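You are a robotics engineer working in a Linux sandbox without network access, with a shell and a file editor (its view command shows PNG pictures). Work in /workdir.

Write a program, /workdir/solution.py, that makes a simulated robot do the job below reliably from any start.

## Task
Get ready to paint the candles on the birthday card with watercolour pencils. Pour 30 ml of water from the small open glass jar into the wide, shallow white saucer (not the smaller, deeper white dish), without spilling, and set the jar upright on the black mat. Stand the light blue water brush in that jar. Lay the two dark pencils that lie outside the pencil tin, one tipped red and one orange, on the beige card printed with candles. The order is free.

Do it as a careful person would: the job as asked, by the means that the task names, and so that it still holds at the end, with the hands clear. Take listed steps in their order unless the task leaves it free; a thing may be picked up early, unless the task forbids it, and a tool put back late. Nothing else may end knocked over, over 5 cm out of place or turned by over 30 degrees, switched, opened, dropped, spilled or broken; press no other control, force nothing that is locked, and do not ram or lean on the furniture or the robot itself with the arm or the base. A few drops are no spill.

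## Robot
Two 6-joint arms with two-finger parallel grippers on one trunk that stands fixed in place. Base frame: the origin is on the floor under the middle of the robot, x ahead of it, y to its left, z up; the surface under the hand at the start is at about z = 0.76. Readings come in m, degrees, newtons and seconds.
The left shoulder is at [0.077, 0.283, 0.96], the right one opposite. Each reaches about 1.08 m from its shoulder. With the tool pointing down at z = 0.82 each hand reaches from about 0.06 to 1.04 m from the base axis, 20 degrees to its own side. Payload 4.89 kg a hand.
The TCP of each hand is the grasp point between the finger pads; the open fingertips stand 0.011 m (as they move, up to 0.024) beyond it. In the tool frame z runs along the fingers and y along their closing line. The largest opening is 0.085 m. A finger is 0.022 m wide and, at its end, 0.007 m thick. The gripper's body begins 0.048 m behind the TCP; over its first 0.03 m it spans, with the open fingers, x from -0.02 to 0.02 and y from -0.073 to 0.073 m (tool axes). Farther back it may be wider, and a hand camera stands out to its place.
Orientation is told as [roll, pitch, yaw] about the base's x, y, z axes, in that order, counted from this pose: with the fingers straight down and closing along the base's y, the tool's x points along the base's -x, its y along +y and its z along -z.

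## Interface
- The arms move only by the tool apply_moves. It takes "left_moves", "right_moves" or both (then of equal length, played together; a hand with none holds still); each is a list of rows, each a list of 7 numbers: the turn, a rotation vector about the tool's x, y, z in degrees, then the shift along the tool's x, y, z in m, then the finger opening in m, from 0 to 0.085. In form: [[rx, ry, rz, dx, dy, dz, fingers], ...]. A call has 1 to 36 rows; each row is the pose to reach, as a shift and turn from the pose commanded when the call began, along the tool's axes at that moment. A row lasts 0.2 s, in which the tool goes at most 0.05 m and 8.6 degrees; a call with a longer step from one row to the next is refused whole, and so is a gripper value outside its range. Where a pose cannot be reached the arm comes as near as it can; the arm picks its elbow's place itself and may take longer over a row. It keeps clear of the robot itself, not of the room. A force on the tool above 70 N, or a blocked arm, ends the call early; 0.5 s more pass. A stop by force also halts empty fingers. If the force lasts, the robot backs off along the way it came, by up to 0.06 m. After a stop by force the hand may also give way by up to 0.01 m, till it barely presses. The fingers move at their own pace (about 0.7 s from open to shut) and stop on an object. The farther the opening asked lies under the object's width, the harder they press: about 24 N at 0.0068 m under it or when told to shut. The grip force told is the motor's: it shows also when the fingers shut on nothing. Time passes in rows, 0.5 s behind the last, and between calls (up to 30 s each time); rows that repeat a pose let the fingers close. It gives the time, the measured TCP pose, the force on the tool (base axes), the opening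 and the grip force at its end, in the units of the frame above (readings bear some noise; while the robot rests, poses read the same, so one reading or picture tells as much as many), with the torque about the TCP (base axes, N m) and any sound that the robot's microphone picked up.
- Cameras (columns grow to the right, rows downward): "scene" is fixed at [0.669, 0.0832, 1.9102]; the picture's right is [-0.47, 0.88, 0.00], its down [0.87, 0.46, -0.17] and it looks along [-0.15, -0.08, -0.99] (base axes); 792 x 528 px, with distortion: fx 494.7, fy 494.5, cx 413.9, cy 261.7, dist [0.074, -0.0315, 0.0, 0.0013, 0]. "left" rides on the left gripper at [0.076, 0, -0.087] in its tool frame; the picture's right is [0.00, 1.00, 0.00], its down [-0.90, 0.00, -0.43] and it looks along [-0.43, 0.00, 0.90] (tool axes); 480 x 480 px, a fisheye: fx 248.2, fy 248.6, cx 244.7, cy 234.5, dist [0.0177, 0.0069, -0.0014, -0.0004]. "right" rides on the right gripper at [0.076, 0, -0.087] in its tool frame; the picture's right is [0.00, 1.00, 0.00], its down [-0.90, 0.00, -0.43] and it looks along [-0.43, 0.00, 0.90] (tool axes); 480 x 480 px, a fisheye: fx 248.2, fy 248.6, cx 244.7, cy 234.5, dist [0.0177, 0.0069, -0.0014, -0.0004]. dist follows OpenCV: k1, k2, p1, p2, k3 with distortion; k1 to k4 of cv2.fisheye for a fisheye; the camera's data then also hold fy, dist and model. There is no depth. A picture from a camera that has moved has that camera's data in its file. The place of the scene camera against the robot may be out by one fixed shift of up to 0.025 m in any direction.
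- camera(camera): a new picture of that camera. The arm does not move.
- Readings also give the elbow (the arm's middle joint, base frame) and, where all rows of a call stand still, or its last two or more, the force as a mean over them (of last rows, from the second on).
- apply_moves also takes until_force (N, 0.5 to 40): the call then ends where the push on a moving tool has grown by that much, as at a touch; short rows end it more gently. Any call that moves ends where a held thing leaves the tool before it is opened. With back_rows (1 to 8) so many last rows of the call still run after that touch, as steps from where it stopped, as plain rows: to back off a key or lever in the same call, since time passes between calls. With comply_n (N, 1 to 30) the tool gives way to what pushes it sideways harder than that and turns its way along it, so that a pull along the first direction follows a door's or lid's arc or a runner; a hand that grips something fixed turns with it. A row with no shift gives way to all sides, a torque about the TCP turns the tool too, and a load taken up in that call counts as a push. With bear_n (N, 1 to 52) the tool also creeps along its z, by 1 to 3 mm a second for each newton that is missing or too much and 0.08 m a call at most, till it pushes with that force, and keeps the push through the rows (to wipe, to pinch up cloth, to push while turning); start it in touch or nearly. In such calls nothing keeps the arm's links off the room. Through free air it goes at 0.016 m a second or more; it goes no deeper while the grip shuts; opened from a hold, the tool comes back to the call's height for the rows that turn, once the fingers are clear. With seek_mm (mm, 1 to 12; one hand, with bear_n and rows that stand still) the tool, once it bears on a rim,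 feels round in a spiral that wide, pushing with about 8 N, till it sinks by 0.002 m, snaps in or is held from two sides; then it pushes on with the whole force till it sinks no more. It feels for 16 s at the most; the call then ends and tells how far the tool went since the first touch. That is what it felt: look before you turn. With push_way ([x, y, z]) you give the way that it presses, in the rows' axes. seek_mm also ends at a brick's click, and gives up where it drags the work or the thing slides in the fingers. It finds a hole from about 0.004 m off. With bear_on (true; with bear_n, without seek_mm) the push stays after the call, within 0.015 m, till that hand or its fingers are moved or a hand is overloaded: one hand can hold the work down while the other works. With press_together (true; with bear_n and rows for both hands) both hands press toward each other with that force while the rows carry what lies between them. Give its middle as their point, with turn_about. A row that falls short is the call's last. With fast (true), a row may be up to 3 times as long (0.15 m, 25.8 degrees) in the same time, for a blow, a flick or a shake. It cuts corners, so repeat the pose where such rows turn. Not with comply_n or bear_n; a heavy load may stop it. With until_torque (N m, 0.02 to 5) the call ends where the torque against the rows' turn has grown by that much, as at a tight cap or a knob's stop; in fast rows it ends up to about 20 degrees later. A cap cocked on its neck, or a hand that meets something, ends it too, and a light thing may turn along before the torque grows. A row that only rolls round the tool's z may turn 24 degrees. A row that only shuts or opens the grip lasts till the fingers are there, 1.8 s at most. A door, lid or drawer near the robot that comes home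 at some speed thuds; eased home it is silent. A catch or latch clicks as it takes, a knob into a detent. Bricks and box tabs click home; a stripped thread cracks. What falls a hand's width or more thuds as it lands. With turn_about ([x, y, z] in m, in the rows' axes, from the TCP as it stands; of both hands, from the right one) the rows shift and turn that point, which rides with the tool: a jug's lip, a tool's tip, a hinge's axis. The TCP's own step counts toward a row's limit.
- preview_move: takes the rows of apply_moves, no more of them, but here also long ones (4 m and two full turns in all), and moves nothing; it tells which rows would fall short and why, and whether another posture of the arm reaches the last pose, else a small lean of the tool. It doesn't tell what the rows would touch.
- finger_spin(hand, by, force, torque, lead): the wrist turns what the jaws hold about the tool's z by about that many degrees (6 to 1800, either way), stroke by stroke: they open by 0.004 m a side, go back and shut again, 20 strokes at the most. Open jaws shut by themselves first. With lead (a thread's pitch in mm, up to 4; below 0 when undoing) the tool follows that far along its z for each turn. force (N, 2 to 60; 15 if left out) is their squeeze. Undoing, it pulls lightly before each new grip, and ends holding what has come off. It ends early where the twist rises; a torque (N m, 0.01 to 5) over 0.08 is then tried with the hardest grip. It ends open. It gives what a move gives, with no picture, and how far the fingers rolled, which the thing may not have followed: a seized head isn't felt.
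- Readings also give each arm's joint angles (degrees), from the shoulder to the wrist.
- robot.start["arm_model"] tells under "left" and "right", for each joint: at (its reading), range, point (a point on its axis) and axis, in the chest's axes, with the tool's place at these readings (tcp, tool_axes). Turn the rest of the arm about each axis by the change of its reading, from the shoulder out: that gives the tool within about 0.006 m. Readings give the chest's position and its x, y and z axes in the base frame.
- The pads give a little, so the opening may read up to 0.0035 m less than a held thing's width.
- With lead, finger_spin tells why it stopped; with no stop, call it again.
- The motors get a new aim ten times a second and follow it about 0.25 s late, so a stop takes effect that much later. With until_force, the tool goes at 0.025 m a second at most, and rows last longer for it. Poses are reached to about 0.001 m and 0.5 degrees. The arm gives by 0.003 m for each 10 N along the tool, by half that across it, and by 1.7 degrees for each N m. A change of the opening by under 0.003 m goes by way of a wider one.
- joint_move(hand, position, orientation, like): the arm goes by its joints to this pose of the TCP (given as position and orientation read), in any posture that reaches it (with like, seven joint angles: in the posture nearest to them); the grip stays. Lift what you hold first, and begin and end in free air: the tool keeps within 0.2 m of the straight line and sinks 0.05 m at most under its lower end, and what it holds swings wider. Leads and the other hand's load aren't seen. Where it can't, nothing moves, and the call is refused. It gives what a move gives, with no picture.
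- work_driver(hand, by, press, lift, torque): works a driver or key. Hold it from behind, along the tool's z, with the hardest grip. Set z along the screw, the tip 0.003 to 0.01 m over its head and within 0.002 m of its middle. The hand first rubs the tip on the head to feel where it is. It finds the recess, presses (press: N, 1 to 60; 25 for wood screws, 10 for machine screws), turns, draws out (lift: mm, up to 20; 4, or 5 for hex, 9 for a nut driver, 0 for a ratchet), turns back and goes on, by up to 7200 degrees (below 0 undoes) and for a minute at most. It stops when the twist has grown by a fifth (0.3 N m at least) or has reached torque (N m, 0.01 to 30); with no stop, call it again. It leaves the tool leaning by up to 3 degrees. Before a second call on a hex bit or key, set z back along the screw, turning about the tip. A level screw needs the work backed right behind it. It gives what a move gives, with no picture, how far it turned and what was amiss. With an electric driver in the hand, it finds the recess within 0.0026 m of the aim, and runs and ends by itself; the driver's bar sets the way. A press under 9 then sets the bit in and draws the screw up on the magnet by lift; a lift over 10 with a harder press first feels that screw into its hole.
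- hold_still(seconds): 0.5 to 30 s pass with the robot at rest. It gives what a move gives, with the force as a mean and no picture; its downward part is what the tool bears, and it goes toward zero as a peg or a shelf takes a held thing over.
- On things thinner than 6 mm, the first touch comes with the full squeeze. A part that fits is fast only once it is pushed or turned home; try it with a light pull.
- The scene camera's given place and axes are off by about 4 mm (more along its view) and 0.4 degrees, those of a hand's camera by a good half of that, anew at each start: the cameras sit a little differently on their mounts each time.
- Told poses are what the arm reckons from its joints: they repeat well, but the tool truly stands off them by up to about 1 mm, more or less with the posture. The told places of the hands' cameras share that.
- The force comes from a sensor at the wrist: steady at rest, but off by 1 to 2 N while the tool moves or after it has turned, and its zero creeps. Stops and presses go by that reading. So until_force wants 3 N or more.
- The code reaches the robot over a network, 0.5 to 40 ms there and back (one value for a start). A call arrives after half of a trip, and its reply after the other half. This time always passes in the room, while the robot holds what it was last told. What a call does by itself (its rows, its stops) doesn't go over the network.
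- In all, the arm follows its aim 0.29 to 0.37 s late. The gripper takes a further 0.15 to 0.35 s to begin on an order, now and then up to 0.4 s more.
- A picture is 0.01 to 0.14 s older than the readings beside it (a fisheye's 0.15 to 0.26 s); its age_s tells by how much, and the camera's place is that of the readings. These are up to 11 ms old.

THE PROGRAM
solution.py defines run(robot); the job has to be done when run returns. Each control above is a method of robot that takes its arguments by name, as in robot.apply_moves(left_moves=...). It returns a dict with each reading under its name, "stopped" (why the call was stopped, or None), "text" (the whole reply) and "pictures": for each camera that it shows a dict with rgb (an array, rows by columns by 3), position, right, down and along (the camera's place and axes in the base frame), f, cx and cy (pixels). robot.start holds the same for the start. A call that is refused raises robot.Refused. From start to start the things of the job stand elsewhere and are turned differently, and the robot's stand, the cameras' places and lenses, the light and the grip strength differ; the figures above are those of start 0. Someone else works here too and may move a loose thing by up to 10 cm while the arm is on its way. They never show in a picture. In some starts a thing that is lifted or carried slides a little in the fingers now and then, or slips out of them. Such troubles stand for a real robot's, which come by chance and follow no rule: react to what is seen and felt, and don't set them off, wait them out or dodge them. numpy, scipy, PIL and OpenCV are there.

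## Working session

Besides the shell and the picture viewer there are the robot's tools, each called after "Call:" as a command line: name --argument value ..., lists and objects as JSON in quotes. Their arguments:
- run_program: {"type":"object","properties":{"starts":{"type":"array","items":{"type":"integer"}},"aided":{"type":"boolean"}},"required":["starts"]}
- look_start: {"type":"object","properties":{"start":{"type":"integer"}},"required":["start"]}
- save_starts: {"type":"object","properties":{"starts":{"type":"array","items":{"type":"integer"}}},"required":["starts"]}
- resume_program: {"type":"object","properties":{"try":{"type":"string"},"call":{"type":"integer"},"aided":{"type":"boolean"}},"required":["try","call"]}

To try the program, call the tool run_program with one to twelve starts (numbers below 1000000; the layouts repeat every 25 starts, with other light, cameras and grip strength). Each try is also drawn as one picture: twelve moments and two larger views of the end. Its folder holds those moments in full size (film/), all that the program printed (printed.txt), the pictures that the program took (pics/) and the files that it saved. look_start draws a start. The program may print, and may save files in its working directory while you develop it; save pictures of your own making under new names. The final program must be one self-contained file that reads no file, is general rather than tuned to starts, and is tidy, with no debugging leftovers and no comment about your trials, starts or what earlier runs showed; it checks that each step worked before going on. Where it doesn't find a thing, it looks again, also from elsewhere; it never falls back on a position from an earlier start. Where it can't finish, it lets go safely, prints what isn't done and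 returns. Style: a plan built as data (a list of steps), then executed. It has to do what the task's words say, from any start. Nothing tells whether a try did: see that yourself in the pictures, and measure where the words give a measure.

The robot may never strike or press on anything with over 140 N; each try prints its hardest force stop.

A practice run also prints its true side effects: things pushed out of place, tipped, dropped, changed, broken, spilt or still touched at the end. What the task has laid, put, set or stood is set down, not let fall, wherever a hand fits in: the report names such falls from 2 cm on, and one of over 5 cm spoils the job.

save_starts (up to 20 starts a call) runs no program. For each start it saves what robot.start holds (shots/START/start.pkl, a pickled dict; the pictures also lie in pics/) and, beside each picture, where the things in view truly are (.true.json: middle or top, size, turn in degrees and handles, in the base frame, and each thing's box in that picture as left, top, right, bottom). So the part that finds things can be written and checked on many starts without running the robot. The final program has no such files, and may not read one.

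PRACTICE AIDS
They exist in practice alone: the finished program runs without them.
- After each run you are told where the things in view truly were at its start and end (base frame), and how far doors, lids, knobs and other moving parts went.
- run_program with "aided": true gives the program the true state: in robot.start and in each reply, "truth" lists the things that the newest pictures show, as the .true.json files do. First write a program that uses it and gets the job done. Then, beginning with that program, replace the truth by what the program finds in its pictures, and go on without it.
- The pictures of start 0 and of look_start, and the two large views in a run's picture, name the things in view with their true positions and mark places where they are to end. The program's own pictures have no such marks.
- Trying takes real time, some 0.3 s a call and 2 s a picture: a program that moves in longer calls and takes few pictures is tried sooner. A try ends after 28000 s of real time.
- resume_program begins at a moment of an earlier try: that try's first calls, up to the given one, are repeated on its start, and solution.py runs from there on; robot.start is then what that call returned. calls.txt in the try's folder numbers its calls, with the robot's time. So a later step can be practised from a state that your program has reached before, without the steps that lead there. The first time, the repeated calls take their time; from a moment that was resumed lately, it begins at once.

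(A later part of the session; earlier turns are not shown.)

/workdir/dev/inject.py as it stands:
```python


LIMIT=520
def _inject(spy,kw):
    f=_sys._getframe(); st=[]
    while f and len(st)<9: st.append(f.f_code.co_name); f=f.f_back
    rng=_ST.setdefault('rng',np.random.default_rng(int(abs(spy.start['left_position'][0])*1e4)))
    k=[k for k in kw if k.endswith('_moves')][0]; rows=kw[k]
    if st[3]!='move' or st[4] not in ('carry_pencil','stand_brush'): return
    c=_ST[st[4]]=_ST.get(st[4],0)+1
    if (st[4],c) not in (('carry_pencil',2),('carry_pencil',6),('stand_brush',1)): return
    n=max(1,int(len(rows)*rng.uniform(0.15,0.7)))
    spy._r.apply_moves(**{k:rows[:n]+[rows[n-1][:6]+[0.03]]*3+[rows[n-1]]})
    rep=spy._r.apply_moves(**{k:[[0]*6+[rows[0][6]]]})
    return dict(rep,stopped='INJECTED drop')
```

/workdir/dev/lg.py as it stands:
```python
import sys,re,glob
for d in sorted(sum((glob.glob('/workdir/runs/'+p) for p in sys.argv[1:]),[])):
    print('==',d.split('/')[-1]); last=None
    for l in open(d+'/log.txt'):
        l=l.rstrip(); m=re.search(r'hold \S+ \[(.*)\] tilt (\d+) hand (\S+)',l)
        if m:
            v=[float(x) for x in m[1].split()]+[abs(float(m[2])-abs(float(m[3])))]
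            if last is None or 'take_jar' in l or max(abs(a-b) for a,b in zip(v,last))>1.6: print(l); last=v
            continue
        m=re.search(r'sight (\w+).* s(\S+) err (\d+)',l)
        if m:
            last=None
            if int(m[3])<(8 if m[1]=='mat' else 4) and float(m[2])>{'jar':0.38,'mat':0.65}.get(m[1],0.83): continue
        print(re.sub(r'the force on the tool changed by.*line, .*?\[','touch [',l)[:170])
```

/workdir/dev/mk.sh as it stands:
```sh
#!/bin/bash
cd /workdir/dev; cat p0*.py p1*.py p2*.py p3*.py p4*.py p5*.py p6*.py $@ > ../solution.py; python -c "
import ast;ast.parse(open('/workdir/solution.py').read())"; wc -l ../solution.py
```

View /workdir/v/m.png

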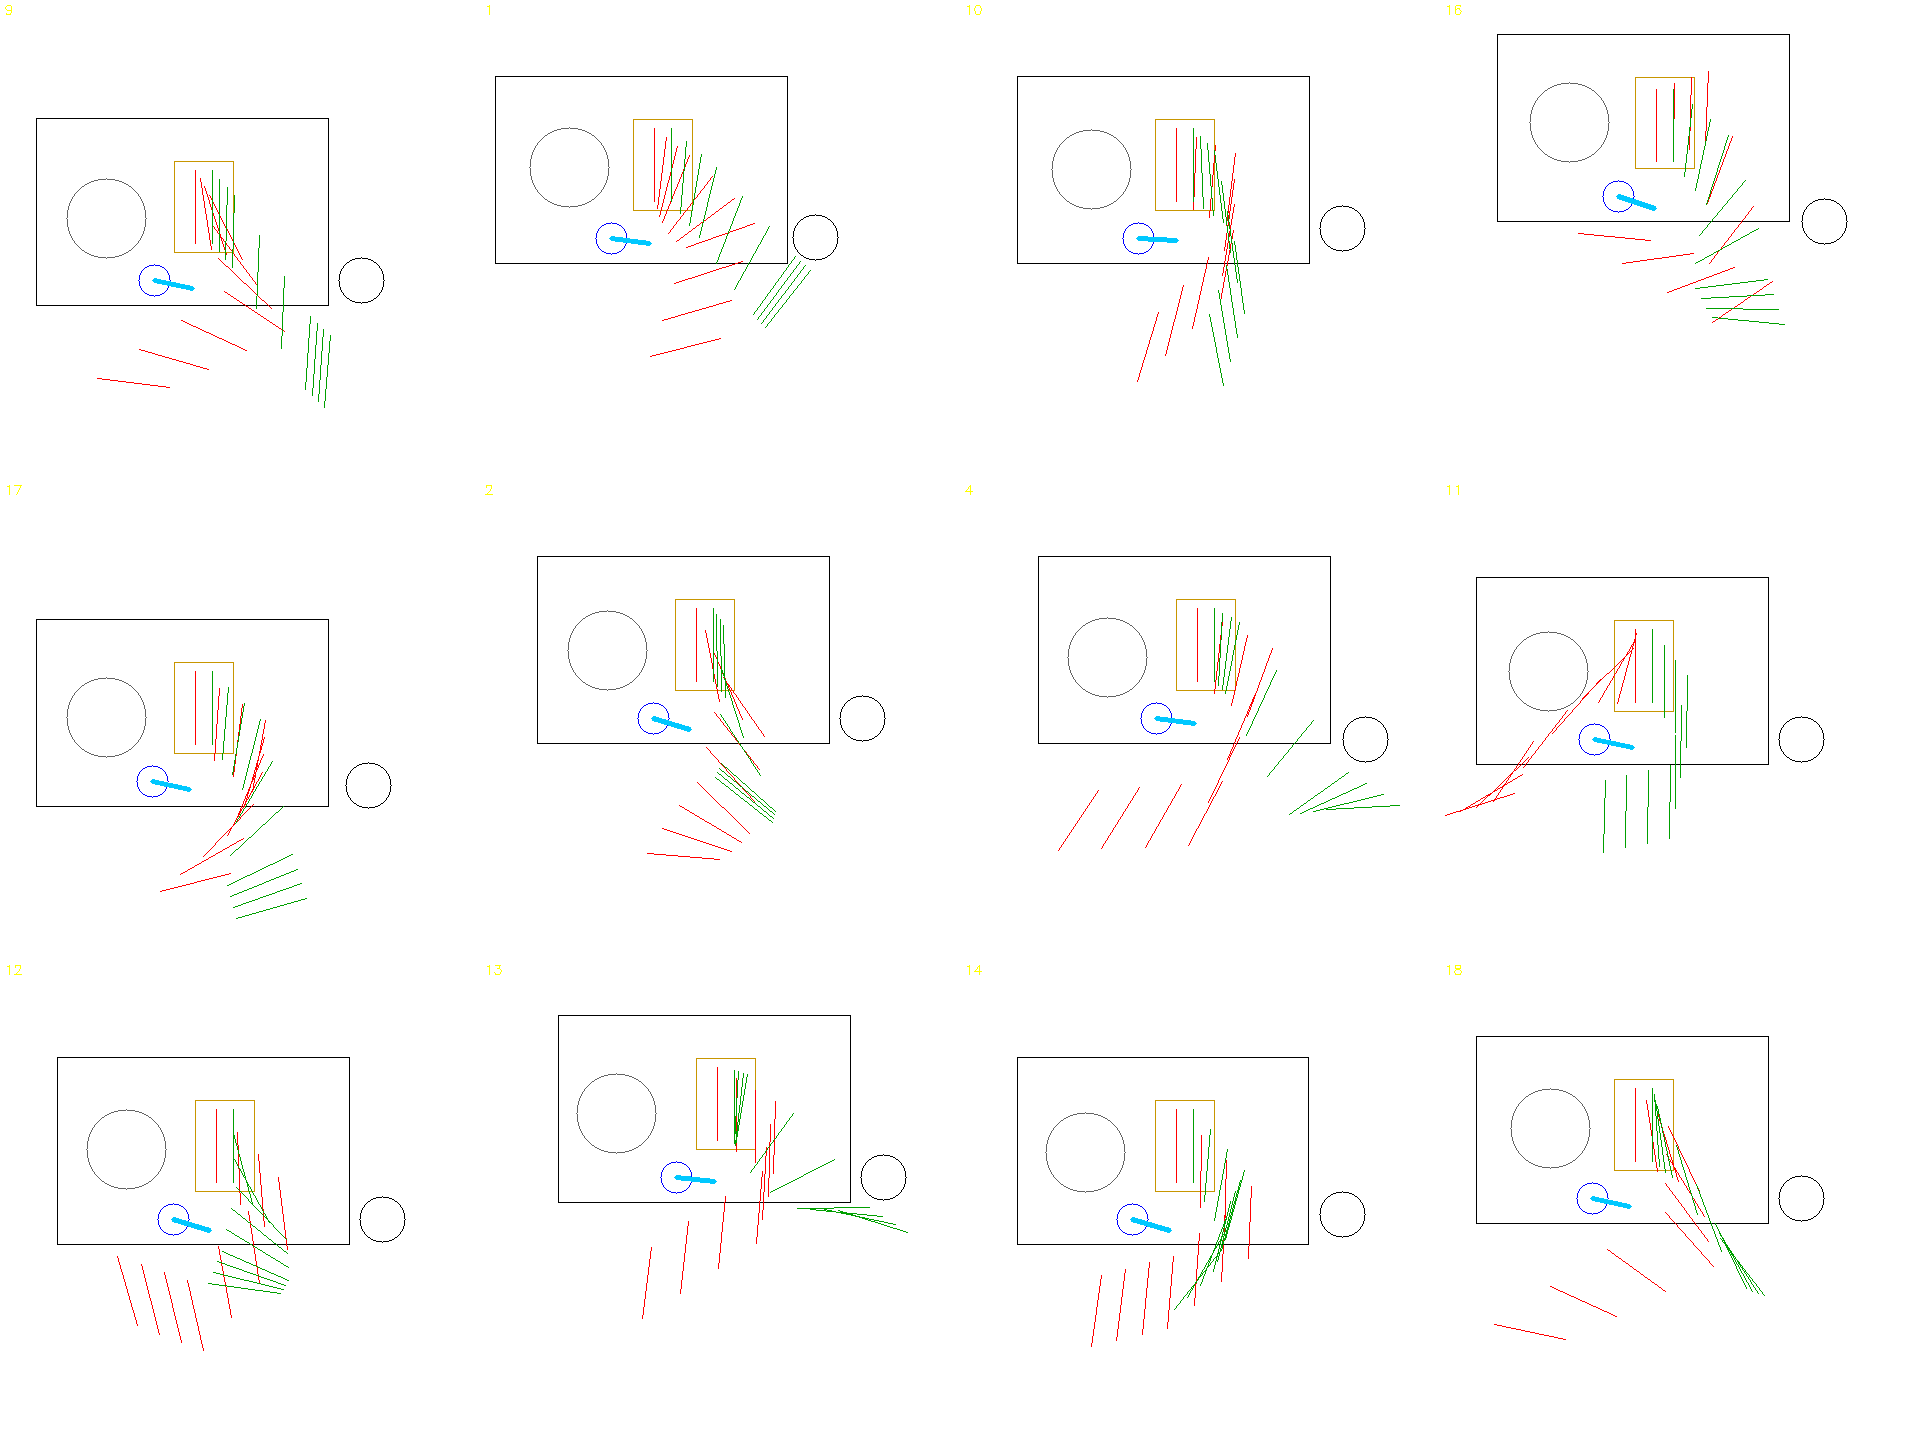

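```bash
cd /workdir; dev/mk.sh hook.py inject.py
```

```text
1442 ../solution.py
```

Call:
run_program --starts '[41,27,29,30,44,36,34,35]' --aided true

```text
start 41: the program ran to its end; ended at 259 s after 169 calls; force stops 0; side effects: none; picture: runs/023_start41/film.png
truly, at the start (base frame, m): water jar middle [0.948, 0.028, 0.789], turned 118.0 degrees; mixing saucer middle [0.715, -0.243, 0.768], turned -19.0 degrees; craft mat top [0.938, 0.187, 0.762], turned -90.0 degrees; water brush middle [0.812, 0.122, 0.769], turned -95.0 degrees; scarlet pencil middle [0.678, 0.25, 0.763], turned -95.0 degrees; birthday card middle [0.95, 0.135, 0.763], its own corners [[0.831, 0.183, 0.763], [0.857, 0.046, 0.763], [1.069, 0.086, 0.763], [1.043, 0.223, 0.763]], 100% lying open; orange pencil middle [0.478, -0.069, 0.763], turned -95.0 degrees; brush cap middle [0.75, -0.107, 0.768], turned 10.0 degrees; sponge middle [0.76, -0.37, 0.776]; lemon pencil middle [0.838, 0.414, 0.769], turned -119.0 degrees; yellow pencil middle [0.845, 0.409, 0.769], turned -119.0 degrees; cherry pencil middle [0.867, 0.397, 0.769], turned -119.0 degrees; magenta pencil middle [0.874, 0.393, 0.769], turned -119.0 degrees; crimson pencil middle [0.881, 0.39, 0.769], turned -119.0 degrees; violet pencil middle [0.888, 0.384, 0.769], turned -119.0 degrees; indigo pencil middle [0.895, 0.381, 0.769], turned -119.0 degrees
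truly, at the end (base frame, m): water jar middle [0.763, 0.259, 0.788], turned 136.0 degrees; mixing saucer middle [0.715, -0.243, 0.768], turned -19.0 degrees; craft mat top [0.938, 0.187, 0.762], turned -90.0 degrees; water brush middle [0.756, 0.23, 0.82], turned 80.0 degrees; scarlet pencil middle [0.678, 0.25, 0.763], turned -95.0 degrees; birthday card middle [0.95, 0.135, 0.763], its own corners [[0.831, 0.183, 0.763], [0.857, 0.046, 0.763], [1.069, 0.086, 0.763], [1.043, 0.223, 0.763]], 100% lying open; orange pencil middle [0.478, -0.069, 0.763], turned -95.0 degrees
truly, parts that move: heat tool switch slides from 0 (shut) to 12 (open) mm: 0 at the start, 0 to 0 on the way, 0 at the end; small spray bottle trigger turns from 0 (shut) to 20 (open) degrees: -0 at the start, -0 to -0 on the way, -0 at the end
Trouble: the left hand did not get there: INJECTED drop
Trouble: no way to take the pencil to the card
Trouble: no way to take the pencil to the card
Trouble: no way to take the pencil to the card
Trouble: no way to take the pencil to the card
Trouble: no way to take the pencil to the card
Trouble: no way to take the pencil to the card
Not done: lay one pencil on the card
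Not done: lay both pencils on the card

start 27: the program ran to its end; ended at 438 s after 274 calls; force stops 0; side effects: none; picture: runs/023_start27/film.png
truly, at the start (base frame, m): water jar middle [0.973, -0.041, 0.788], turned 26.0 degrees; mixing saucer middle [0.675, -0.24, 0.768], turned -90.0 degrees; craft mat top [0.838, 0.187, 0.762], turned -90.0 degrees; water brush middle [0.712, 0.122, 0.769], turned -86.0 degrees; scarlet pencil middle [0.347, 0.187, 0.763], turned 85.0 degrees; birthday card middle [0.85, 0.135, 0.763], its own corners [[0.731, 0.183, 0.763], [0.757, 0.046, 0.763], [0.969, 0.086, 0.763], [0.943, 0.223, 0.763]], 100% lying open; orange pencil middle [0.481, 0.042, 0.763], turned 52.0 degrees; lemon pencil middle [0.738, 0.414, 0.769], turned -119.0 degrees; yellow pencil middle [0.745, 0.409, 0.769], turned -119.0 degrees; brush cap middle [0.65, -0.107, 0.768], turned 10.0 degrees; cherry pencil middle [0.767, 0.397, 0.769], turned -119.0 degrees; magenta pencil middle [0.774, 0.393, 0.769], turned -119.0 degrees; crimson pencil middle [0.781, 0.39, 0.769], turned -119.0 degrees; violet pencil middle [0.788, 0.384, 0.769], turned -119.0 degrees; indigo pencil middle [0.795, 0.381, 0.769], turned -119.0 degrees; cobalt pencil middle [0.804, 0.379, 0.769], turned -119.0 degrees
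truly, at the end (base frame, m): water jar middle [0.677, 0.279, 0.788], turned -14.0 degrees; mixing saucer middle [0.675, -0.24, 0.768], turned -90.0 degrees; craft mat top [0.838, 0.187, 0.762], turned -90.0 degrees; water brush middle [0.67, 0.25, 0.82], turned 48.0 degrees; scarlet pencil middle [0.855, 0.115, 0.767], turned 10.0 degrees; birthday card middle [0.85, 0.135, 0.763], its own corners [[0.731, 0.183, 0.763], [0.757, 0.046, 0.763], [0.969, 0.086, 0.763], [0.943, 0.223, 0.763]], 100% lying open; orange pencil middle [0.844, 0.154, 0.767], turned 11.0 degrees; paint rag middle [0.665, -0.535, 0.762], its own corners [[0.595, -0.473, 0.76], [0.594, -0.48, 0.762], [0.598, -0.479, 0.764], [0.602, -0.475, 0.765]], 27% lying open; sponge middle [0.66, -0.37, 0.776]
truly, parts that move: small spray bottle trigger turns from 0 (shut) to 20 (open) degrees: -0 at the start, -0 to -0 on the way, -0 at the end; heat tool switch slides from 0 (shut) to 12 (open) mm: 0 at the start, 0 to 0 on the way, 0 at the end
Trouble: the left hand did not get there: INJECTED drop
Trouble: the left hand did not get there: INJECTED drop
Trouble: the left hand did not get there: INJECTED drop
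Done; about 32 ml poured.

start 29: the program ran to its end; ended at 419 s after 264 calls; force stops 0; side effects: none; picture: runs/023_start29/film.png
truly, at the start (base frame, m): water jar middle [0.969, -0.159, 0.788], turned 120.0 degrees; mixing saucer middle [0.626, -0.293, 0.768], turned 97.0 degrees; craft mat top [0.838, 0.137, 0.762], turned -90.0 degrees; water brush middle [0.712, 0.072, 0.769], turned -86.0 degrees; scarlet pencil middle [0.432, 0.389, 0.763], turned 146.0 degrees; birthday card middle [0.85, 0.085, 0.763], its own corners [[0.731, 0.133, 0.763], [0.757, -0.004, 0.763], [0.969, 0.036, 0.763], [0.943, 0.173, 0.763]], 100% lying open; orange pencil middle [0.463, -0.288, 0.763], turned 93.0 degrees; brush cap middle [0.65, -0.157, 0.768], turned 10.0 degrees; sponge middle [0.66, -0.42, 0.776]; scrap paper middle [0.791, -0.092, 0.763], its own corners [[0.69, -0.013, 0.763], [0.677, -0.152, 0.763], [0.892, -0.171, 0.763], [0.905, -0.032, 0.763]], 100% lying open; lemon pencil middle [0.738, 0.364, 0.769], turned -119.0 degrees; yellow pencil middle [0.745, 0.359, 0.769], turned -119.0 degrees
truly, at the end (base frame, m): water jar middle [0.671, 0.234, 0.788], turned 146.0 degrees; mixing saucer middle [0.626, -0.293, 0.768], turned 97.0 degrees; craft mat top [0.838, 0.137, 0.762], turned -90.0 degrees; water brush middle [0.663, 0.206, 0.82], turned 68.0 degrees; scarlet pencil middle [0.852, 0.066, 0.767], turned -170.0 degrees; birthday card middle [0.85, 0.085, 0.763], its own corners [[0.731, 0.133, 0.763], [0.757, -0.004, 0.763], [0.969, 0.036, 0.763], [0.943, 0.173, 0.763]], 100% lying open; orange pencil middle [0.847, 0.106, 0.767], turned -170.0 degrees; sponge middle [0.66, -0.42, 0.776]; paint rag middle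 [0.665, -0.585, 0.762], its own corners [[0.595, -0.523, 0.76], [0.594, -0.53, 0.762], [0.598, -0.529, 0.764], [0.601, -0.525, 0.765]], 27% lying open; small spray bottle trigger middle [0.791, -0.63, 0.94], turned to -0.0 degrees (shut 0.0, open 20.0)
truly, parts that move: small spray bottle trigger turns from 0 (shut) to 20 (open) degrees: -0 at the start, -0 to -0 on the way, -0 at the end; heat tool switch slides from 0 (shut) to 12 (open) mm: 0 at the start, 0 to 0 on the way, 0 at the end
Trouble: the left hand did not get there: INJECTED drop
Trouble: the left hand did not get there: INJECTED drop
Trouble: the left hand did not get there: INJECTED drop
Done; about 31 ml poured.

start 30: the program ran to its end; ended at 443 s after 272 calls; force stops 0; side effects: none; picture: runs/023_start30/film.png
truly, at the start (base frame, m): water jar middle [0.774, -0.133, 0.788], turned -101.0 degrees; mixing saucer middle [0.625, -0.24, 0.768], turned -90.0 degrees; craft mat top [0.788, 0.187, 0.762], turned -90.0 degrees; water brush middle [0.662, 0.122, 0.769], turned -96.0 degrees; scarlet pencil middle [0.343, 0.221, 0.763], turned 158.0 degrees; birthday card middle [0.8, 0.135, 0.763], its own corners [[0.681, 0.183, 0.763], [0.707, 0.046, 0.763], [0.919, 0.086, 0.763], [0.893, 0.223, 0.763]], 100% lying open; orange pencil middle [0.341, -0.211, 0.763], turned 8.0 degrees; brush cap middle [0.6, -0.107, 0.768], turned 10.0 degrees; sponge middle [0.61, -0.37, 0.776]; lemon pencil middle [0.688, 0.414, 0.769], turned -119.0 degrees; yellow pencil middle [0.695, 0.409, 0.769], turned -119.0 degrees; cherry pencil middle [0.717, 0.397, 0.769], turned -119.0 degrees; magenta pencil middle [0.724, 0.393, 0.769], turned -119.0 degrees; crimson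 pencil middle [0.731, 0.39, 0.769], turned -119.0 degrees; scrap paper middle [0.741, -0.042, 0.763], its own corners [[0.64, 0.038, 0.763], [0.627, -0.102, 0.763], [0.842, -0.121, 0.763], [0.855, 0.018, 0.763]], 100% lying open; violet pencil middle [0.738, 0.384, 0.769], turned -119.0 degrees
truly, at the end (base frame, m): water jar middle [0.627, 0.287, 0.788], turned -65.0 degrees; mixing saucer middle [0.625, -0.24, 0.768], turned -90.0 degrees; craft mat top [0.788, 0.187, 0.762], turned -90.0 degrees; water brush middle [0.618, 0.258, 0.82], turned 81.0 degrees; scarlet pencil middle [0.793, 0.178, 0.767], turned -170.0 degrees; birthday card middle [0.8, 0.135, 0.763], its own corners [[0.681, 0.183, 0.763], [0.707, 0.046, 0.763], [0.919, 0.086, 0.763], [0.893, 0.223, 0.763]], 100% lying open; orange pencil middle [0.8, 0.14, 0.767], turned 11.0 degrees; paint rag middle [0.615, -0.535, 0.762], its own corners [[0.545, -0.473, 0.76], [0.544, -0.48, 0.762], [0.548, -0.479, 0.764], [0.552, -0.475, 0.765]], 27% lying open; small spray bottle trigger middle [0.741, -0.58, 0.94], turned to -0.0 degrees (shut 0.0, open 20.0); sponge middle [0.61, -0.37, 0.776]; lemon pencil middle [0.688, 0.414, 0.769], turned -119.0 degrees; pencil tin lid middle [0.675, 0.665, 0.763], turned -86.0 degrees; yellow pencil middle [0.695, 0.409, 0.769], turned -119.0 degrees
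truly, parts that move: small spray bottle trigger turns from 0 (shut) to 20 (open) degrees: -0 at the start, -0 to -0 on the way, -0 at the end; heat tool switch slides from 0 (shut) to 12 (open) mm: 0 at the start, 0 to 0 on the way, 0 at the end
Trouble: the left hand did not get there: INJECTED drop
Trouble: the left hand did not get there: INJECTED drop
Trouble: something lies in the way to the pencil
Trouble: the left hand did not get there: INJECTED drop
Done; about 29 ml poured.

start 44: the program ran to its end; ended at 372 s after 226 calls; force stops 0; side effects: none; picture: runs/023_start44/film.png
truly, at the start (base frame, m): water jar middle [0.877, 0.085, 0.788], turned -107.0 degrees; mixing saucer middle [0.446, -0.28, 0.768], turned -1.0 degrees; craft mat top [0.688, 0.138, 0.762], turned -90.0 degrees; water brush middle [0.562, 0.073, 0.769], turned -82.0 degrees; scarlet pencil middle [0.234, 0.236, 0.763], turned 78.0 degrees; birthday card middle [0.7, 0.085, 0.763], its own corners [[0.581, 0.134, 0.763], [0.607, -0.004, 0.763], [0.819, 0.036, 0.763], [0.793, 0.173, 0.763]], 100% lying open; orange pencil middle [0.364, 0.033, 0.763], turned 159.0 degrees; lemon pencil middle [0.588, 0.364, 0.769], turned -119.0 degrees; yellow pencil middle [0.595, 0.36, 0.769], turned -119.0 degrees; cherry pencil middle [0.617, 0.347, 0.769], turned -119.0 degrees; magenta pencil middle [0.624, 0.343, 0.769], turned -119.0 degrees; crimson pencil middle [0.631, 0.34, 0.769], turned -119.0 degrees; violet pencil middle [0.638, 0.335, 0.769], turned -119.0 degrees; indigo pencil middle [0.645, 0.331, 0.769], turned -119.0 degrees; cobalt pencil middle [0.654, 0.329, 0.769], turned -119.0 degrees; navy pencil middle [0.66, 0.323, 0.769], turned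 -119.0 degrees
truly, at the end (base frame, m): water jar middle [0.523, 0.202, 0.788], turned -109.0 degrees; mixing saucer middle [0.446, -0.28, 0.768], turned -1.0 degrees; craft mat top [0.688, 0.137, 0.762], turned -90.0 degrees; water brush middle [0.52, 0.173, 0.82], turned 124.0 degrees; scarlet pencil middle [0.234, 0.236, 0.763], turned 78.0 degrees; birthday card middle [0.7, 0.085, 0.763], its own corners [[0.581, 0.134, 0.763], [0.607, -0.004, 0.763], [0.819, 0.036, 0.763], [0.793, 0.173, 0.763]], 100% lying open; orange pencil middle [0.696, 0.102, 0.767], turned -168.0 degrees; small spray bottle trigger middle [0.641, -0.63, 0.94], turned to -0.0 degrees (shut 0.0, open 20.0); sponge middle [0.51, -0.42, 0.776]; paint rag middle [0.515, -0.585, 0.762], its own corners [[0.445, -0.523, 0.76], [0.444, -0.53, 0.762], [0.448, -0.529, 0.764], [0.452, -0.525, 0.765]], 27% lying open; pencil tin lid middle [0.575, 0.615, 0.763], turned -86.0 degrees; small spray bottle middle [0.67, -0.64, 0.872], turned -20.0 degrees; lemon pencil middle [0.588, 0.364, 0.769], turned -119.0 degrees; yellow pencil middle [0.595, 0.36, 0.769], turned -119.0 degrees; cherry pencil middle [0.617, 0.347, 0.769], turned -119.0 degrees; magenta pencil middle [0.624, 0.343, 0.769], turned -119.0 degrees
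truly, parts that move: small spray bottle trigger turns from 0 (shut) to 20 (open) degrees: -0 at the start, -0 to -0 on the way, -0 at the end; heat tool switch slides from 0 (shut) to 12 (open) mm: 0 at the start, 0 to 0 on the way, 0 at the end
Trouble: the left hand did not get there: INJECTED drop
Trouble: the left hand did not get there: INJECTED drop
Trouble: the right hand did not get there: out of reach
Trouble: the right hand did not get there: out of reach
Trouble: the right hand did not get there: out of reach
Trouble: the right hand did not get there: out of reach
Trouble: the right hand did not get there: out of reach
Trouble: the right hand did not get there: out of reach
Not done: lay both pencils on the card

start 36: the program ran to its end; ended at 424 s after 276 calls; force stops 0; side effects: none; picture: runs/023_start36/film.png
truly, at the start (base frame, m): water jar middle [0.931, 0.132, 0.788], turned -171.0 degrees; mixing saucer middle [0.625, -0.19, 0.768], turned -90.0 degrees; craft mat top [0.788, 0.237, 0.762], turned -90.0 degrees; water brush middle [0.662, 0.172, 0.769], turned -88.0 degrees; scarlet pencil middle [0.471, 0.576, 0.763], turned 108.0 degrees; birthday card middle [0.8, 0.185, 0.763], its own corners [[0.681, 0.233, 0.763], [0.707, 0.096, 0.763], [0.919, 0.136, 0.763], [0.893, 0.273, 0.763]], 100% lying open; orange pencil middle [0.441, 0.28, 0.763], turned -1.0 degrees; brush cap middle [0.6, -0.057, 0.768], turned 10.0 degrees; lemon pencil middle [0.688, 0.464, 0.769], turned -119.0 degrees; yellow pencil middle [0.695, 0.459, 0.769], turned -119.0 degrees; scrap paper middle [0.741, 0.008, 0.763], its own corners [[0.64, 0.087, 0.763], [0.627, -0.052, 0.763], [0.842, -0.071, 0.763], [0.855, 0.068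, 0.763]], 100% lying open; cherry pencil middle [0.717, 0.447, 0.769], turned -119.0 degrees; magenta pencil middle [0.724, 0.443, 0.769], turned -119.0 degrees; crimson pencil middle [0.731, 0.44, 0.769], turned -119.0 degrees; violet pencil middle [0.738, 0.434, 0.769], turned -119.0 degrees; indigo pencil middle [0.745, 0.431, 0.769], turned -119.0 degrees
truly, at the end (base frame, m): water jar middle [0.622, 0.326, 0.788], turned 138.0 degrees; mixing saucer middle [0.625, -0.19, 0.768], turned -90.0 degrees; craft mat top [0.788, 0.237, 0.762], turned -90.0 degrees; water brush middle [0.615, 0.297, 0.82], turned 82.0 degrees; scarlet pencil middle [0.803, 0.166, 0.767], turned -170.0 degrees; birthday card middle [0.8, 0.185, 0.763], its own corners [[0.681, 0.233, 0.763], [0.707, 0.096, 0.763], [0.919, 0.136, 0.763], [0.893, 0.273, 0.763]], 100% lying open; orange pencil middle [0.794, 0.205, 0.767], turned 10.0 degrees; paint rag middle [0.615, -0.485, 0.762], its own corners [[0.545, -0.423, 0.76], [0.544, -0.43, 0.762], [0.548, -0.429, 0.764], [0.552, -0.425, 0.765]], 27% lying open; small spray bottle trigger middle [0.741, -0.53, 0.94], turned to -0.0 degrees (shut 0.0, open 20.0); sponge middle [0.61, -0.32, 0.776]; lemon pencil middle [0.688, 0.464, 0.769], turned -119.0 degrees; yellow pencil middle [0.695, 0.459, 0.769], turned -119.0 degrees
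truly, parts that move: small spray bottle trigger turns from 0 (shut) to 20 (open) degrees: -0 at the start, -0 to -0 on the way, -0 at the end; heat tool switch slides from 0 (shut) to 12 (open) mm: 0 at the start, 0 to 0 on the way, 0 at the end
Trouble: the left hand did not get there: INJECTED drop
Trouble: the left hand did not get there: INJECTED drop
Trouble: the left hand did not get there: INJECTED drop
Done; about 29 ml poured.

start 34: the program ran to its end; ended at 383 s after 240 calls; force stops 0; side effects: none; picture: runs/023_start34/film.png
truly, at the start (base frame, m): water jar middle [0.847, -0.047, 0.788], turned -30.0 degrees; mixing saucer middle [0.575, -0.19, 0.768], turned -90.0 degrees; craft mat top [0.738, 0.237, 0.762], turned -90.0 degrees; water brush middle [0.612, 0.172, 0.769], turned -88.0 degrees; scarlet pencil middle [0.33, 0.353, 0.763], turned -97.0 degrees; birthday card middle [0.75, 0.185, 0.763], its own corners [[0.631, 0.233, 0.763], [0.657, 0.096, 0.763], [0.869, 0.136, 0.763], [0.843, 0.273, 0.763]], 100% lying open; orange pencil middle [0.358, -0.109, 0.763], turned 175.0 degrees; brush cap middle [0.55, -0.057, 0.768], turned 10.0 degrees; sponge middle [0.56, -0.32, 0.776]; scrap paper middle [0.691, 0.008, 0.763], its own corners [[0.59, 0.087, 0.763], [0.577, -0.052, 0.763], [0.792, -0.071, 0.763], [0.805, 0.068, 0.763]], 100% lying open; heat tool switch middle [0.81, -0.282, 0.81], slid to 0.0 (shut 0.0, open 0.012); lemon pencil middle [0.638, 0.464, 0.769], turned -119.0 degrees; yellow pencil middle [0.645, 0.459, 0.769], turned -119.0 degrees; cherry pencil middle [0.667, 0.447, 0.769], turned -119.0 degrees; magenta pencil middle [0.674, 0.443, 0.769], turned -119.0 degrees; crimson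 pencil middle [0.681, 0.44, 0.769], turned -119.0 degrees
truly, at the end (base frame, m): water jar middle [0.577, 0.3, 0.788], turned -3.0 degrees; mixing saucer middle [0.575, -0.19, 0.768], turned -90.0 degrees; craft mat top [0.738, 0.237, 0.762], turned -90.0 degrees; water brush middle [0.569, 0.272, 0.82], turned 117.0 degrees; scarlet pencil middle [0.754, 0.164, 0.767], turned -170.0 degrees; birthday card middle [0.75, 0.185, 0.763], its own corners [[0.631, 0.233, 0.763], [0.657, 0.096, 0.763], [0.869, 0.136, 0.763], [0.843, 0.273, 0.763]], 100% lying open; orange pencil middle [0.745, 0.204, 0.767], turned -170.0 degrees; small spray bottle trigger middle [0.691, -0.53, 0.94], turned to -0.0 degrees (shut 0.0, open 20.0); paint rag middle [0.565, -0.485, 0.762], its own corners [[0.495, -0.423, 0.76], [0.494, -0.43, 0.762], [0.498, -0.429, 0.764], [0.502, -0.425, 0.765]], 27% lying open; sponge middle [0.56, -0.32, 0.776]; lemon pencil middle [0.638, 0.464, 0.769], turned -119.0 degrees; yellow pencil middle [0.645, 0.459, 0.769], turned -119.0 degrees; small spray bottle middle [0.72, -0.54, 0.872], turned -20.0 degrees; cherry pencil middle [0.667, 0.447, 0.769], turned -119.0 degrees; magenta pencil middle [0.674, 0.443, 0.769], turned -119.0 degrees; crimson pencil middle [0.681, 0.44, 0.769], turned -119.0 degrees
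truly, parts that move: heat tool switch slides from 0 (shut) to 12 (open) mm: 0 at the start, 0 to 0 on the way, 0 at the end; small spray bottle trigger turns from 0 (shut) to 20 (open) degrees: -0 at the start, -0 to -0 on the way, -0 at the end
Trouble: the left hand did not get there: INJECTED drop
Trouble: the left hand did not get there: INJECTED drop
Trouble: the left hand did not get there: INJECTED drop
Done; about 31 ml poured.

start 35: the program ran to its end; ended at 412 s after 251 calls; force stops 0; side effects: none; picture: runs/023_start35/film.png
truly, at the start (base frame, m): water jar middle [0.816, -0.121, 0.788], turned 167.0 degrees; mixing saucer middle [0.7, -0.239, 0.768], turned -89.0 degrees; craft mat top [0.838, 0.187, 0.762], turned -90.0 degrees; water brush middle [0.712, 0.122, 0.769], turned -96.0 degrees; scarlet pencil middle [0.416, 0.224, 0.763], turned 163.0 degrees; birthday card middle [0.85, 0.135, 0.763], its own corners [[0.731, 0.183, 0.763], [0.757, 0.046, 0.763], [0.969, 0.086, 0.763], [0.943, 0.223, 0.763]], 100% lying open; orange pencil middle [0.41, 0.06, 0.763], turned -169.0 degrees; sponge middle [0.66, -0.37, 0.776]; small spray bottle trigger middle [0.791, -0.58, 0.94], turned to -0.0 degrees (shut 0.0, open 20.0); heat tool switch middle [0.91, -0.332, 0.81], slid to 0.0 (shut 0.0, open 0.012); brush cap middle [0.65, -0.107, 0.768], turned 10.0 degrees; paint rag middle [0.665, -0.535, 0.762], its own corners [[0.595, -0.473, 0.76], [0.594, -0.48, 0.762], [0.598, -0.479, 0.764], [0.602, -0.475, 0.765]], 27% lying open; heat tool middle [0.896, -0.329, 0.783], turned -10.0 degrees; small spray bottle middle [0.82, -0.59, 0.872], turned -20.0 degrees; scrap paper middle [0.791, -0.042, 0.763], its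 own corners [[0.69, 0.037, 0.763], [0.677, -0.102, 0.763], [0.892, -0.121, 0.763], [0.905, 0.018, 0.763]], 100% lying open; heat tool cord middle [0.957, -0.461, 0.767]
truly, at the end (base frame, m): water jar middle [0.675, 0.283, 0.788], turned -164.0 degrees; mixing saucer middle [0.7, -0.239, 0.768], turned -89.0 degrees; craft mat top [0.838, 0.187, 0.762], turned -90.0 degrees; water brush middle [0.668, 0.254, 0.82], turned 72.0 degrees; scarlet pencil middle [0.846, 0.154, 0.767], turned -170.0 degrees; birthday card middle [0.85, 0.135, 0.763], its own corners [[0.731, 0.183, 0.763], [0.757, 0.046, 0.763], [0.969, 0.086, 0.763], [0.943, 0.223, 0.763]], 100% lying open; orange pencil middle [0.854, 0.114, 0.767], turned -169.0 degrees; paint rag middle [0.665, -0.535, 0.762], its own corners [[0.595, -0.473, 0.76], [0.594, -0.48, 0.762], [0.598, -0.479, 0.764], [0.602, -0.475, 0.765]], 27% lying open; sponge middle [0.66, -0.37, 0.776]
truly, parts that move: small spray bottle trigger turns from 0 (shut) to 20 (open) degrees: -0 at the start, -0 to -0 on the way, -0 at the end; heat tool switch slides from 0 (shut) to 12 (open) mm: 0 at the start, 0 to 0 on the way, 0 at the end
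Trouble: the left hand did not get there: INJECTED drop
Trouble: the left hand did not get there: INJECTED drop
Trouble: the left hand did not get there: INJECTED drop
Done; about 30 ml poured.
```

```bash
cd /workdir; python dev/lg.py '023*' | cut -c1-200 | grep -v "seat\|hold\|touch \[" | head -150
```

```text
== 023_start27
103 141.6  518 pool 43.75
120 175.5  643 STOP INJECTED drop [1.0, -0.8, 0.9] [-1.5, 0.0, -1.5]
120 175.5  643 PRINT Trouble: the left hand did not get there: INJECTED drop
146 223.4  792 sight brush 1 [0.698 0.144] 59 s0.90 err 4 0.1s
200 328.8 1125 STOP INJECTED drop [0.6, -1.2, 0.4] [-0.8, -0.4, -0.8]
200 328.8 1125 PRINT Trouble: the left hand did not get there: INJECTED drop
210 341.8 1170 sight pencil 1 [0.62  0.072] 38 s0.68 err 1 0.1s
212 343.2 1177 sight pencil 1 [0.62  0.073] 38 s0.81 err 2 0.1s
241 387.9 1299 STOP INJECTED drop [0.1, 0.0, 0.1] [0.2, -0.6, -0.9]
241 387.9 1299 PRINT Trouble: the left hand did not get there: INJECTED drop
271 437.9 1407 PRINT Done; about 32 ml poured.
== 023_start29
 14  21.4    7 sight jar 6 [ 0.976 -0.16 ] 0 s0.47 err 7 6.6s
 43  62.1  104 sight past s1.00 err 4
 93 124.6  441 pool 43.19
110 159.4  536 STOP INJECTED drop [-0.5, 1.0, -1.7] [0.7, 0.0, -0.7]
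110 159.4  536 PRINT Trouble: the left hand did not get there: INJECTED drop
175 285.0  914 sight jar 1 [0.671 0.234] 0 s0.38 err 0 0.4s
190 310.9  999 STOP INJECTED drop [-0.2, -0.8, 0.8] [0.2, 0.2, -0.8]
190 310.9  999 PRINT Trouble: the left hand did not get there: INJECTED drop
231 370.9 1195 STOP INJECTED drop [0.2, -0.4, 0.3] [0.3, 0.3, -0.6]
231 370.9 1195 PRINT Trouble: the left hand did not get there: INJECTED drop
261 419.1 1299 PRINT Done; about 31 ml poured.
== 023_start30
 20  37.4   38 sight jar 1 [ 0.77  -0.134] 0 s0.55 err 4 0.4s
 35  55.0   84 sight past s1.00 err 4
 83 117.3  431 pool 42.63
 91 135.1  461 sight brush 1 [0.664 0.125] 87 s0.97 err 4 0.1s
 93 136.5  465 sight brush 1 [0.663 0.127] 87 s0.97 err 5 0.1s
100 153.7  497 STOP INJECTED drop [-2.0, -0.9, 0.7] [-0.7, -0.2, -1.6]
100 153.7  497 PRINT Trouble: the left hand did not get there: INJECTED drop
120 181.2  586 sight jar 6 [0.63  0.242] 0 s0.54 err 5 3.0s
126 197.5  648 sight brush 1 [0.645 0.153] 17 s0.90 err 4 0.0s
180 304.1  970 STOP INJECTED drop [-0.5, 0.4, -0.6] [-1.7, -0.5, -2.1]
180 304.1  970 PRINT Trouble: the left hand did not get there: INJECTED drop
190 316.4 1014 sight pencil 1 [0.621 0.028] 11 s0.66 err 5 0.1s
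192 317.9 1019 sight pencil 1 [0.622 0.037] 2 s0.42 err 13 0.1s
195 324.0 1049 PRINT Trouble: something lies in the way to the pencil
205 336.0 1097 sight pencil 1 [0.618 0.031] 12 s0.41 err 4 0.1s
207 337.7 1105 sight pencil 1 [0.619 0.029] 15 s0.48 err 2 0.1s
209 339.2 1111 sight pencil 1 [0.617 0.028] 15 s0.59 err 1 0.1s
220 357.8 1189 STOP INJECTED drop [-0.6, 0.4, -0.1] [-2.0, -0.2, -1.8]
220 357.8 1189 PRINT Trouble: the left hand did not get there: INJECTED drop
231 369.9 1232 sight pencil 1 NONE 0.2s
245 391.3 1289 sight brush 6 [0.647 0.216] -82 s0.96 err 51 0.6s
269 442.9 1405 PRINT Done; about 29 ml poured.
== 023_start34
 14  23.5    2 sight card 6 [0.749 0.181] 10 s1.00 err 5 1.6s
 41  62.2   99 sight past s1.00 err 5
 91 126.2  455 pool 43.38
108 160.1  551 STOP INJECTED drop [0.1, -0.8, 0.7] [-0.1, 0.1, 0.5]
108 160.1  551 PRINT Trouble: the left hand did not get there: INJECTED drop
128 190.6  656 sight brush 6 [0.606 0.185] 80 s0.92 err 5 0.4s
166 273.0  875 STOP INJECTED drop [0.0, 0.3, -0.9] [0.3, 0.2, 0.2]
166 273.0  875 PRINT Trouble: the left hand did not get there: INJECTED drop
207 333.5 1080 STOP INJECTED drop [-0.4, 0.1, -0.2] [0.3, 0.3, 0.3]
207 333.5 1080 PRINT Trouble: the left hand did not get there: INJECTED drop
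237 383.5 1226 PRINT Done; about 31 ml poured.
== 023_start35
 81 115.7  418 pool 43.06
 98 151.7  488 STOP INJECTED drop [-2.3, -1.3, 0.6] [-1.2, 0.1, 0.0]
 98 151.7  488 PRINT Trouble: the left hand did not get there: INJECTED drop
177 305.5  955 STOP INJECTED drop [-0.3, -0.1, -0.2] [-2.1, 0.7, -0.6]
177 305.5  955 PRINT Trouble: the left hand did not get there: INJECTED drop
187 317.5  991 sight pencil 1 [0.652 0.093] 171 s0.79 err 3 0.1s
189 319.0  999 sight pencil 1 [0.651 0.093] 170 s0.80 err 3 0.1s
218 363.9 1146 STOP INJECTED drop [0.0, -0.1, -0.1] [-2.2, 0.3, 0.0]
218 363.9 1146 PRINT Trouble: the left hand did not get there: INJECTED drop
247 408.1 1264 sight jar 1 [0.675 0.282] 0 s0.38 err 1 0.3s
248 411.9 1269 PRINT Done; about 30 ml poured.
== 023_start36
 14  24.1    2 sight card 6 [0.795 0.182] 10 s0.89 err 5 2.3s
 14  24.1   11 sight brush 6 [0.659 0.173] 87 s0.97 err 4 0.8s
 21  45.7   42 sight jar 1 [0.928 0.133] 0 s0.54 err 4 0.4s
108 151.1  494 pool 42.63
124 178.8  578 STOP INJECTED drop [0.1, -1.3, -0.9] [0.6, 0.5, 0.2]
124 178.8  578 PRINT Trouble: the left hand did not get there: INJECTED drop
202 313.7 1021 STOP INJECTED drop [0.8, 0.3, 0.2] [0.2, 0.8, 0.7]
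202 313.7 1021 PRINT Trouble: the left hand did not get there: INJECTED drop
243 372.9 1229 STOP INJECTED drop [1.1, 0.0, -0.3] [0.5, 0.3, 1.2]
243 372.9 1229 PRINT Trouble: the left hand did not get there: INJECTED drop
273 423.8 1348 PRINT Done; about 29 ml poured.
== 023_start41
 14  22.7    8 sight jar 6 [0.939 0.028] 0 s0.40 err 9 6.6s
 93 126.8  466 pool 43.31
110 165.4  557 STOP INJECTED drop [-1.0, -2.2, -3.7] [0.5, -0.7, 0.4]
110 165.4  557 PRINT Trouble: the left hand did not get there: INJECTED drop
135 211.3  726 sight brush 1 [0.776 0.171] -32 s0.98 err 4 0.1s
153 244.6  829 PRINT Trouble: no way to take the pencil to the card
155 245.7  833 PRINT Trouble: no way to take the pencil to the card
157 246.9  838 PRINT Trouble: no way to take the pencil to the card
159 248.0  842 PRINT Trouble: no way to take the pencil to the card
161 249.1  846 PRINT Trouble: no way to take the pencil to the card
163 250.3  851 PRINT Trouble: no way to take the pencil to the card
167 254.0  862 sight jar 1 [0.763 0.258] 0 s0.35 err 1 0.4s
168 258.5  871 PRINT Not done: lay one pencil on the card
168 258.5  871 PRINT Not done: lay both pencils on the card
== 023_start44
 14  23.1   -0 sight mat 6 [0.68 0.13] 0 s0.77 err 11 1.2s
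 14  23.1    3 sight card 6 [0.695 0.081] 10 s0.95 err 6 2.9s
 14  23.1    9 sight jar 6 [0.874 0.083] 0 s0.48 err 4 5.6s
 14  23.1    9 sight brush 6 [0.559 0.072] 87 s0.98 err 4 0.9s
 14  23.1   12 sight saucer 6 [ 0.443 -0.282] 0 s0.96 err 4 2.3s
 16  34.1   27 sight saucer 1 [ 0.443 -0.282] 0 s1.00 err 4 0.0s
100 135.2  476 pool 44.19
116 163.2  584 STOP INJECTED drop [0.6, 0.4, 0.2] [0.0, 0.5, 0.4]
116 163.2  584 PRINT Trouble: the left hand did not get there: INJECTED drop
136 193.1  674 sight card 6 [0.697 0.081] 10 s0.99 err 5 1.1s
136 193.1  679 sight brush 6 [0.554 0.085] 79 s0.97 err 4 0.4s
136 193.1  682 sight saucer 6 [ 0.442 -0.282] 0 s0.99 err 5 2.7s
160 250.0  832 sight card 1 [0.703 0.082] 11 s0.93 err 4 0.1s
173 272.1  888 STOP INJECTED drop [-0.4, 0.2, 0.1] [0.2, 0.2, 0.2]
173 272.1  888 PRINT Trouble: the left hand did not get there: INJECTED drop
180 280.3  917 sight card 1 [0.703 0.083] 12 s0.91 err 4 0.1s
183 283.5  929 sight pencil 1 [0.557 0.007] -180 s0.75 err 5 0.1s
185 284.9  935 sight pencil 1 [0.556 0.006] 179 s0.88 err 4 0.1s
204 319.3 1061 NOTE right hand out of reach, approached as far as the arm can row 24 (row 24: the arm would meet the other arm; short by 0.017 m and 2.0 degrees)
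204 319.3 1061 PRINT Trouble: the right hand did not get there: out of reach
207 327.3 1081 NOTE right hand out of reach, approached as far as the arm can row 15 (row 15: the arm would meet the other arm; short by 0.022 m and 3.0 degrees)
207 327.3 1081 PRINT Trouble: the right hand did not get there: out of reach
209 331.2 1097 sight card 1 [0.698 0.081] 10 s0.94 err 4 0.1s
210 335.3 1109 NOTE right hand out of reach, approached as far as the arm can row 15 (row 15: the arm would meet the other arm; short by 0.022 m and 3.0 degrees)
210 335.3 1109 PRINT Trouble: the right hand did not get there: out of reach
212 339.1 1122 sight card 1 [0.698 0.082] 10 s0.94 err 4 0.1s
213 343.2 1132 NOTE right hand out of reach, approached as far as the arm can row 15 (row 15: the arm would meet the other arm; short by 0.022 m and 3.0 degrees)
213 343.2 1132 PRINT Trouble: the right hand did not get there: out of reach
215 347.1 1144 sight card 1 [0.699 0.081] 11 s0.94 err 4 0.1s
216 351.1 1153 NOTE right hand out of reach, approached as far as the arm can row 15 (row 15: the arm would meet the other arm; short by 0.022 m and 3.0 degrees)
216 351.1 1153 PRINT Trouble: the right hand did not get there: out of reach
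218 354.9 1165 sight card 1 [0.698 0.082] 10 s0.93 err 4 0.1s
219 358.7 1175 NOTE right hand out of reach, approached as far as the arm can row 14 (row 14: the arm would meet the other arm; short by 0.003 m and 0.0 degrees)
219 358.7 1175 PRINT Trouble: the right hand did not get there: out of reach
221 362.6 1188 sight card 1 [0.698 0.082] 10 s0.94 err 4 0.0s
223 365.4 1196 sight jar 1 [0.523 0.198] 0 s0.30 err 4 0.4s
224 371.8 1208 PRINT Not done: lay both pencils on the card
```

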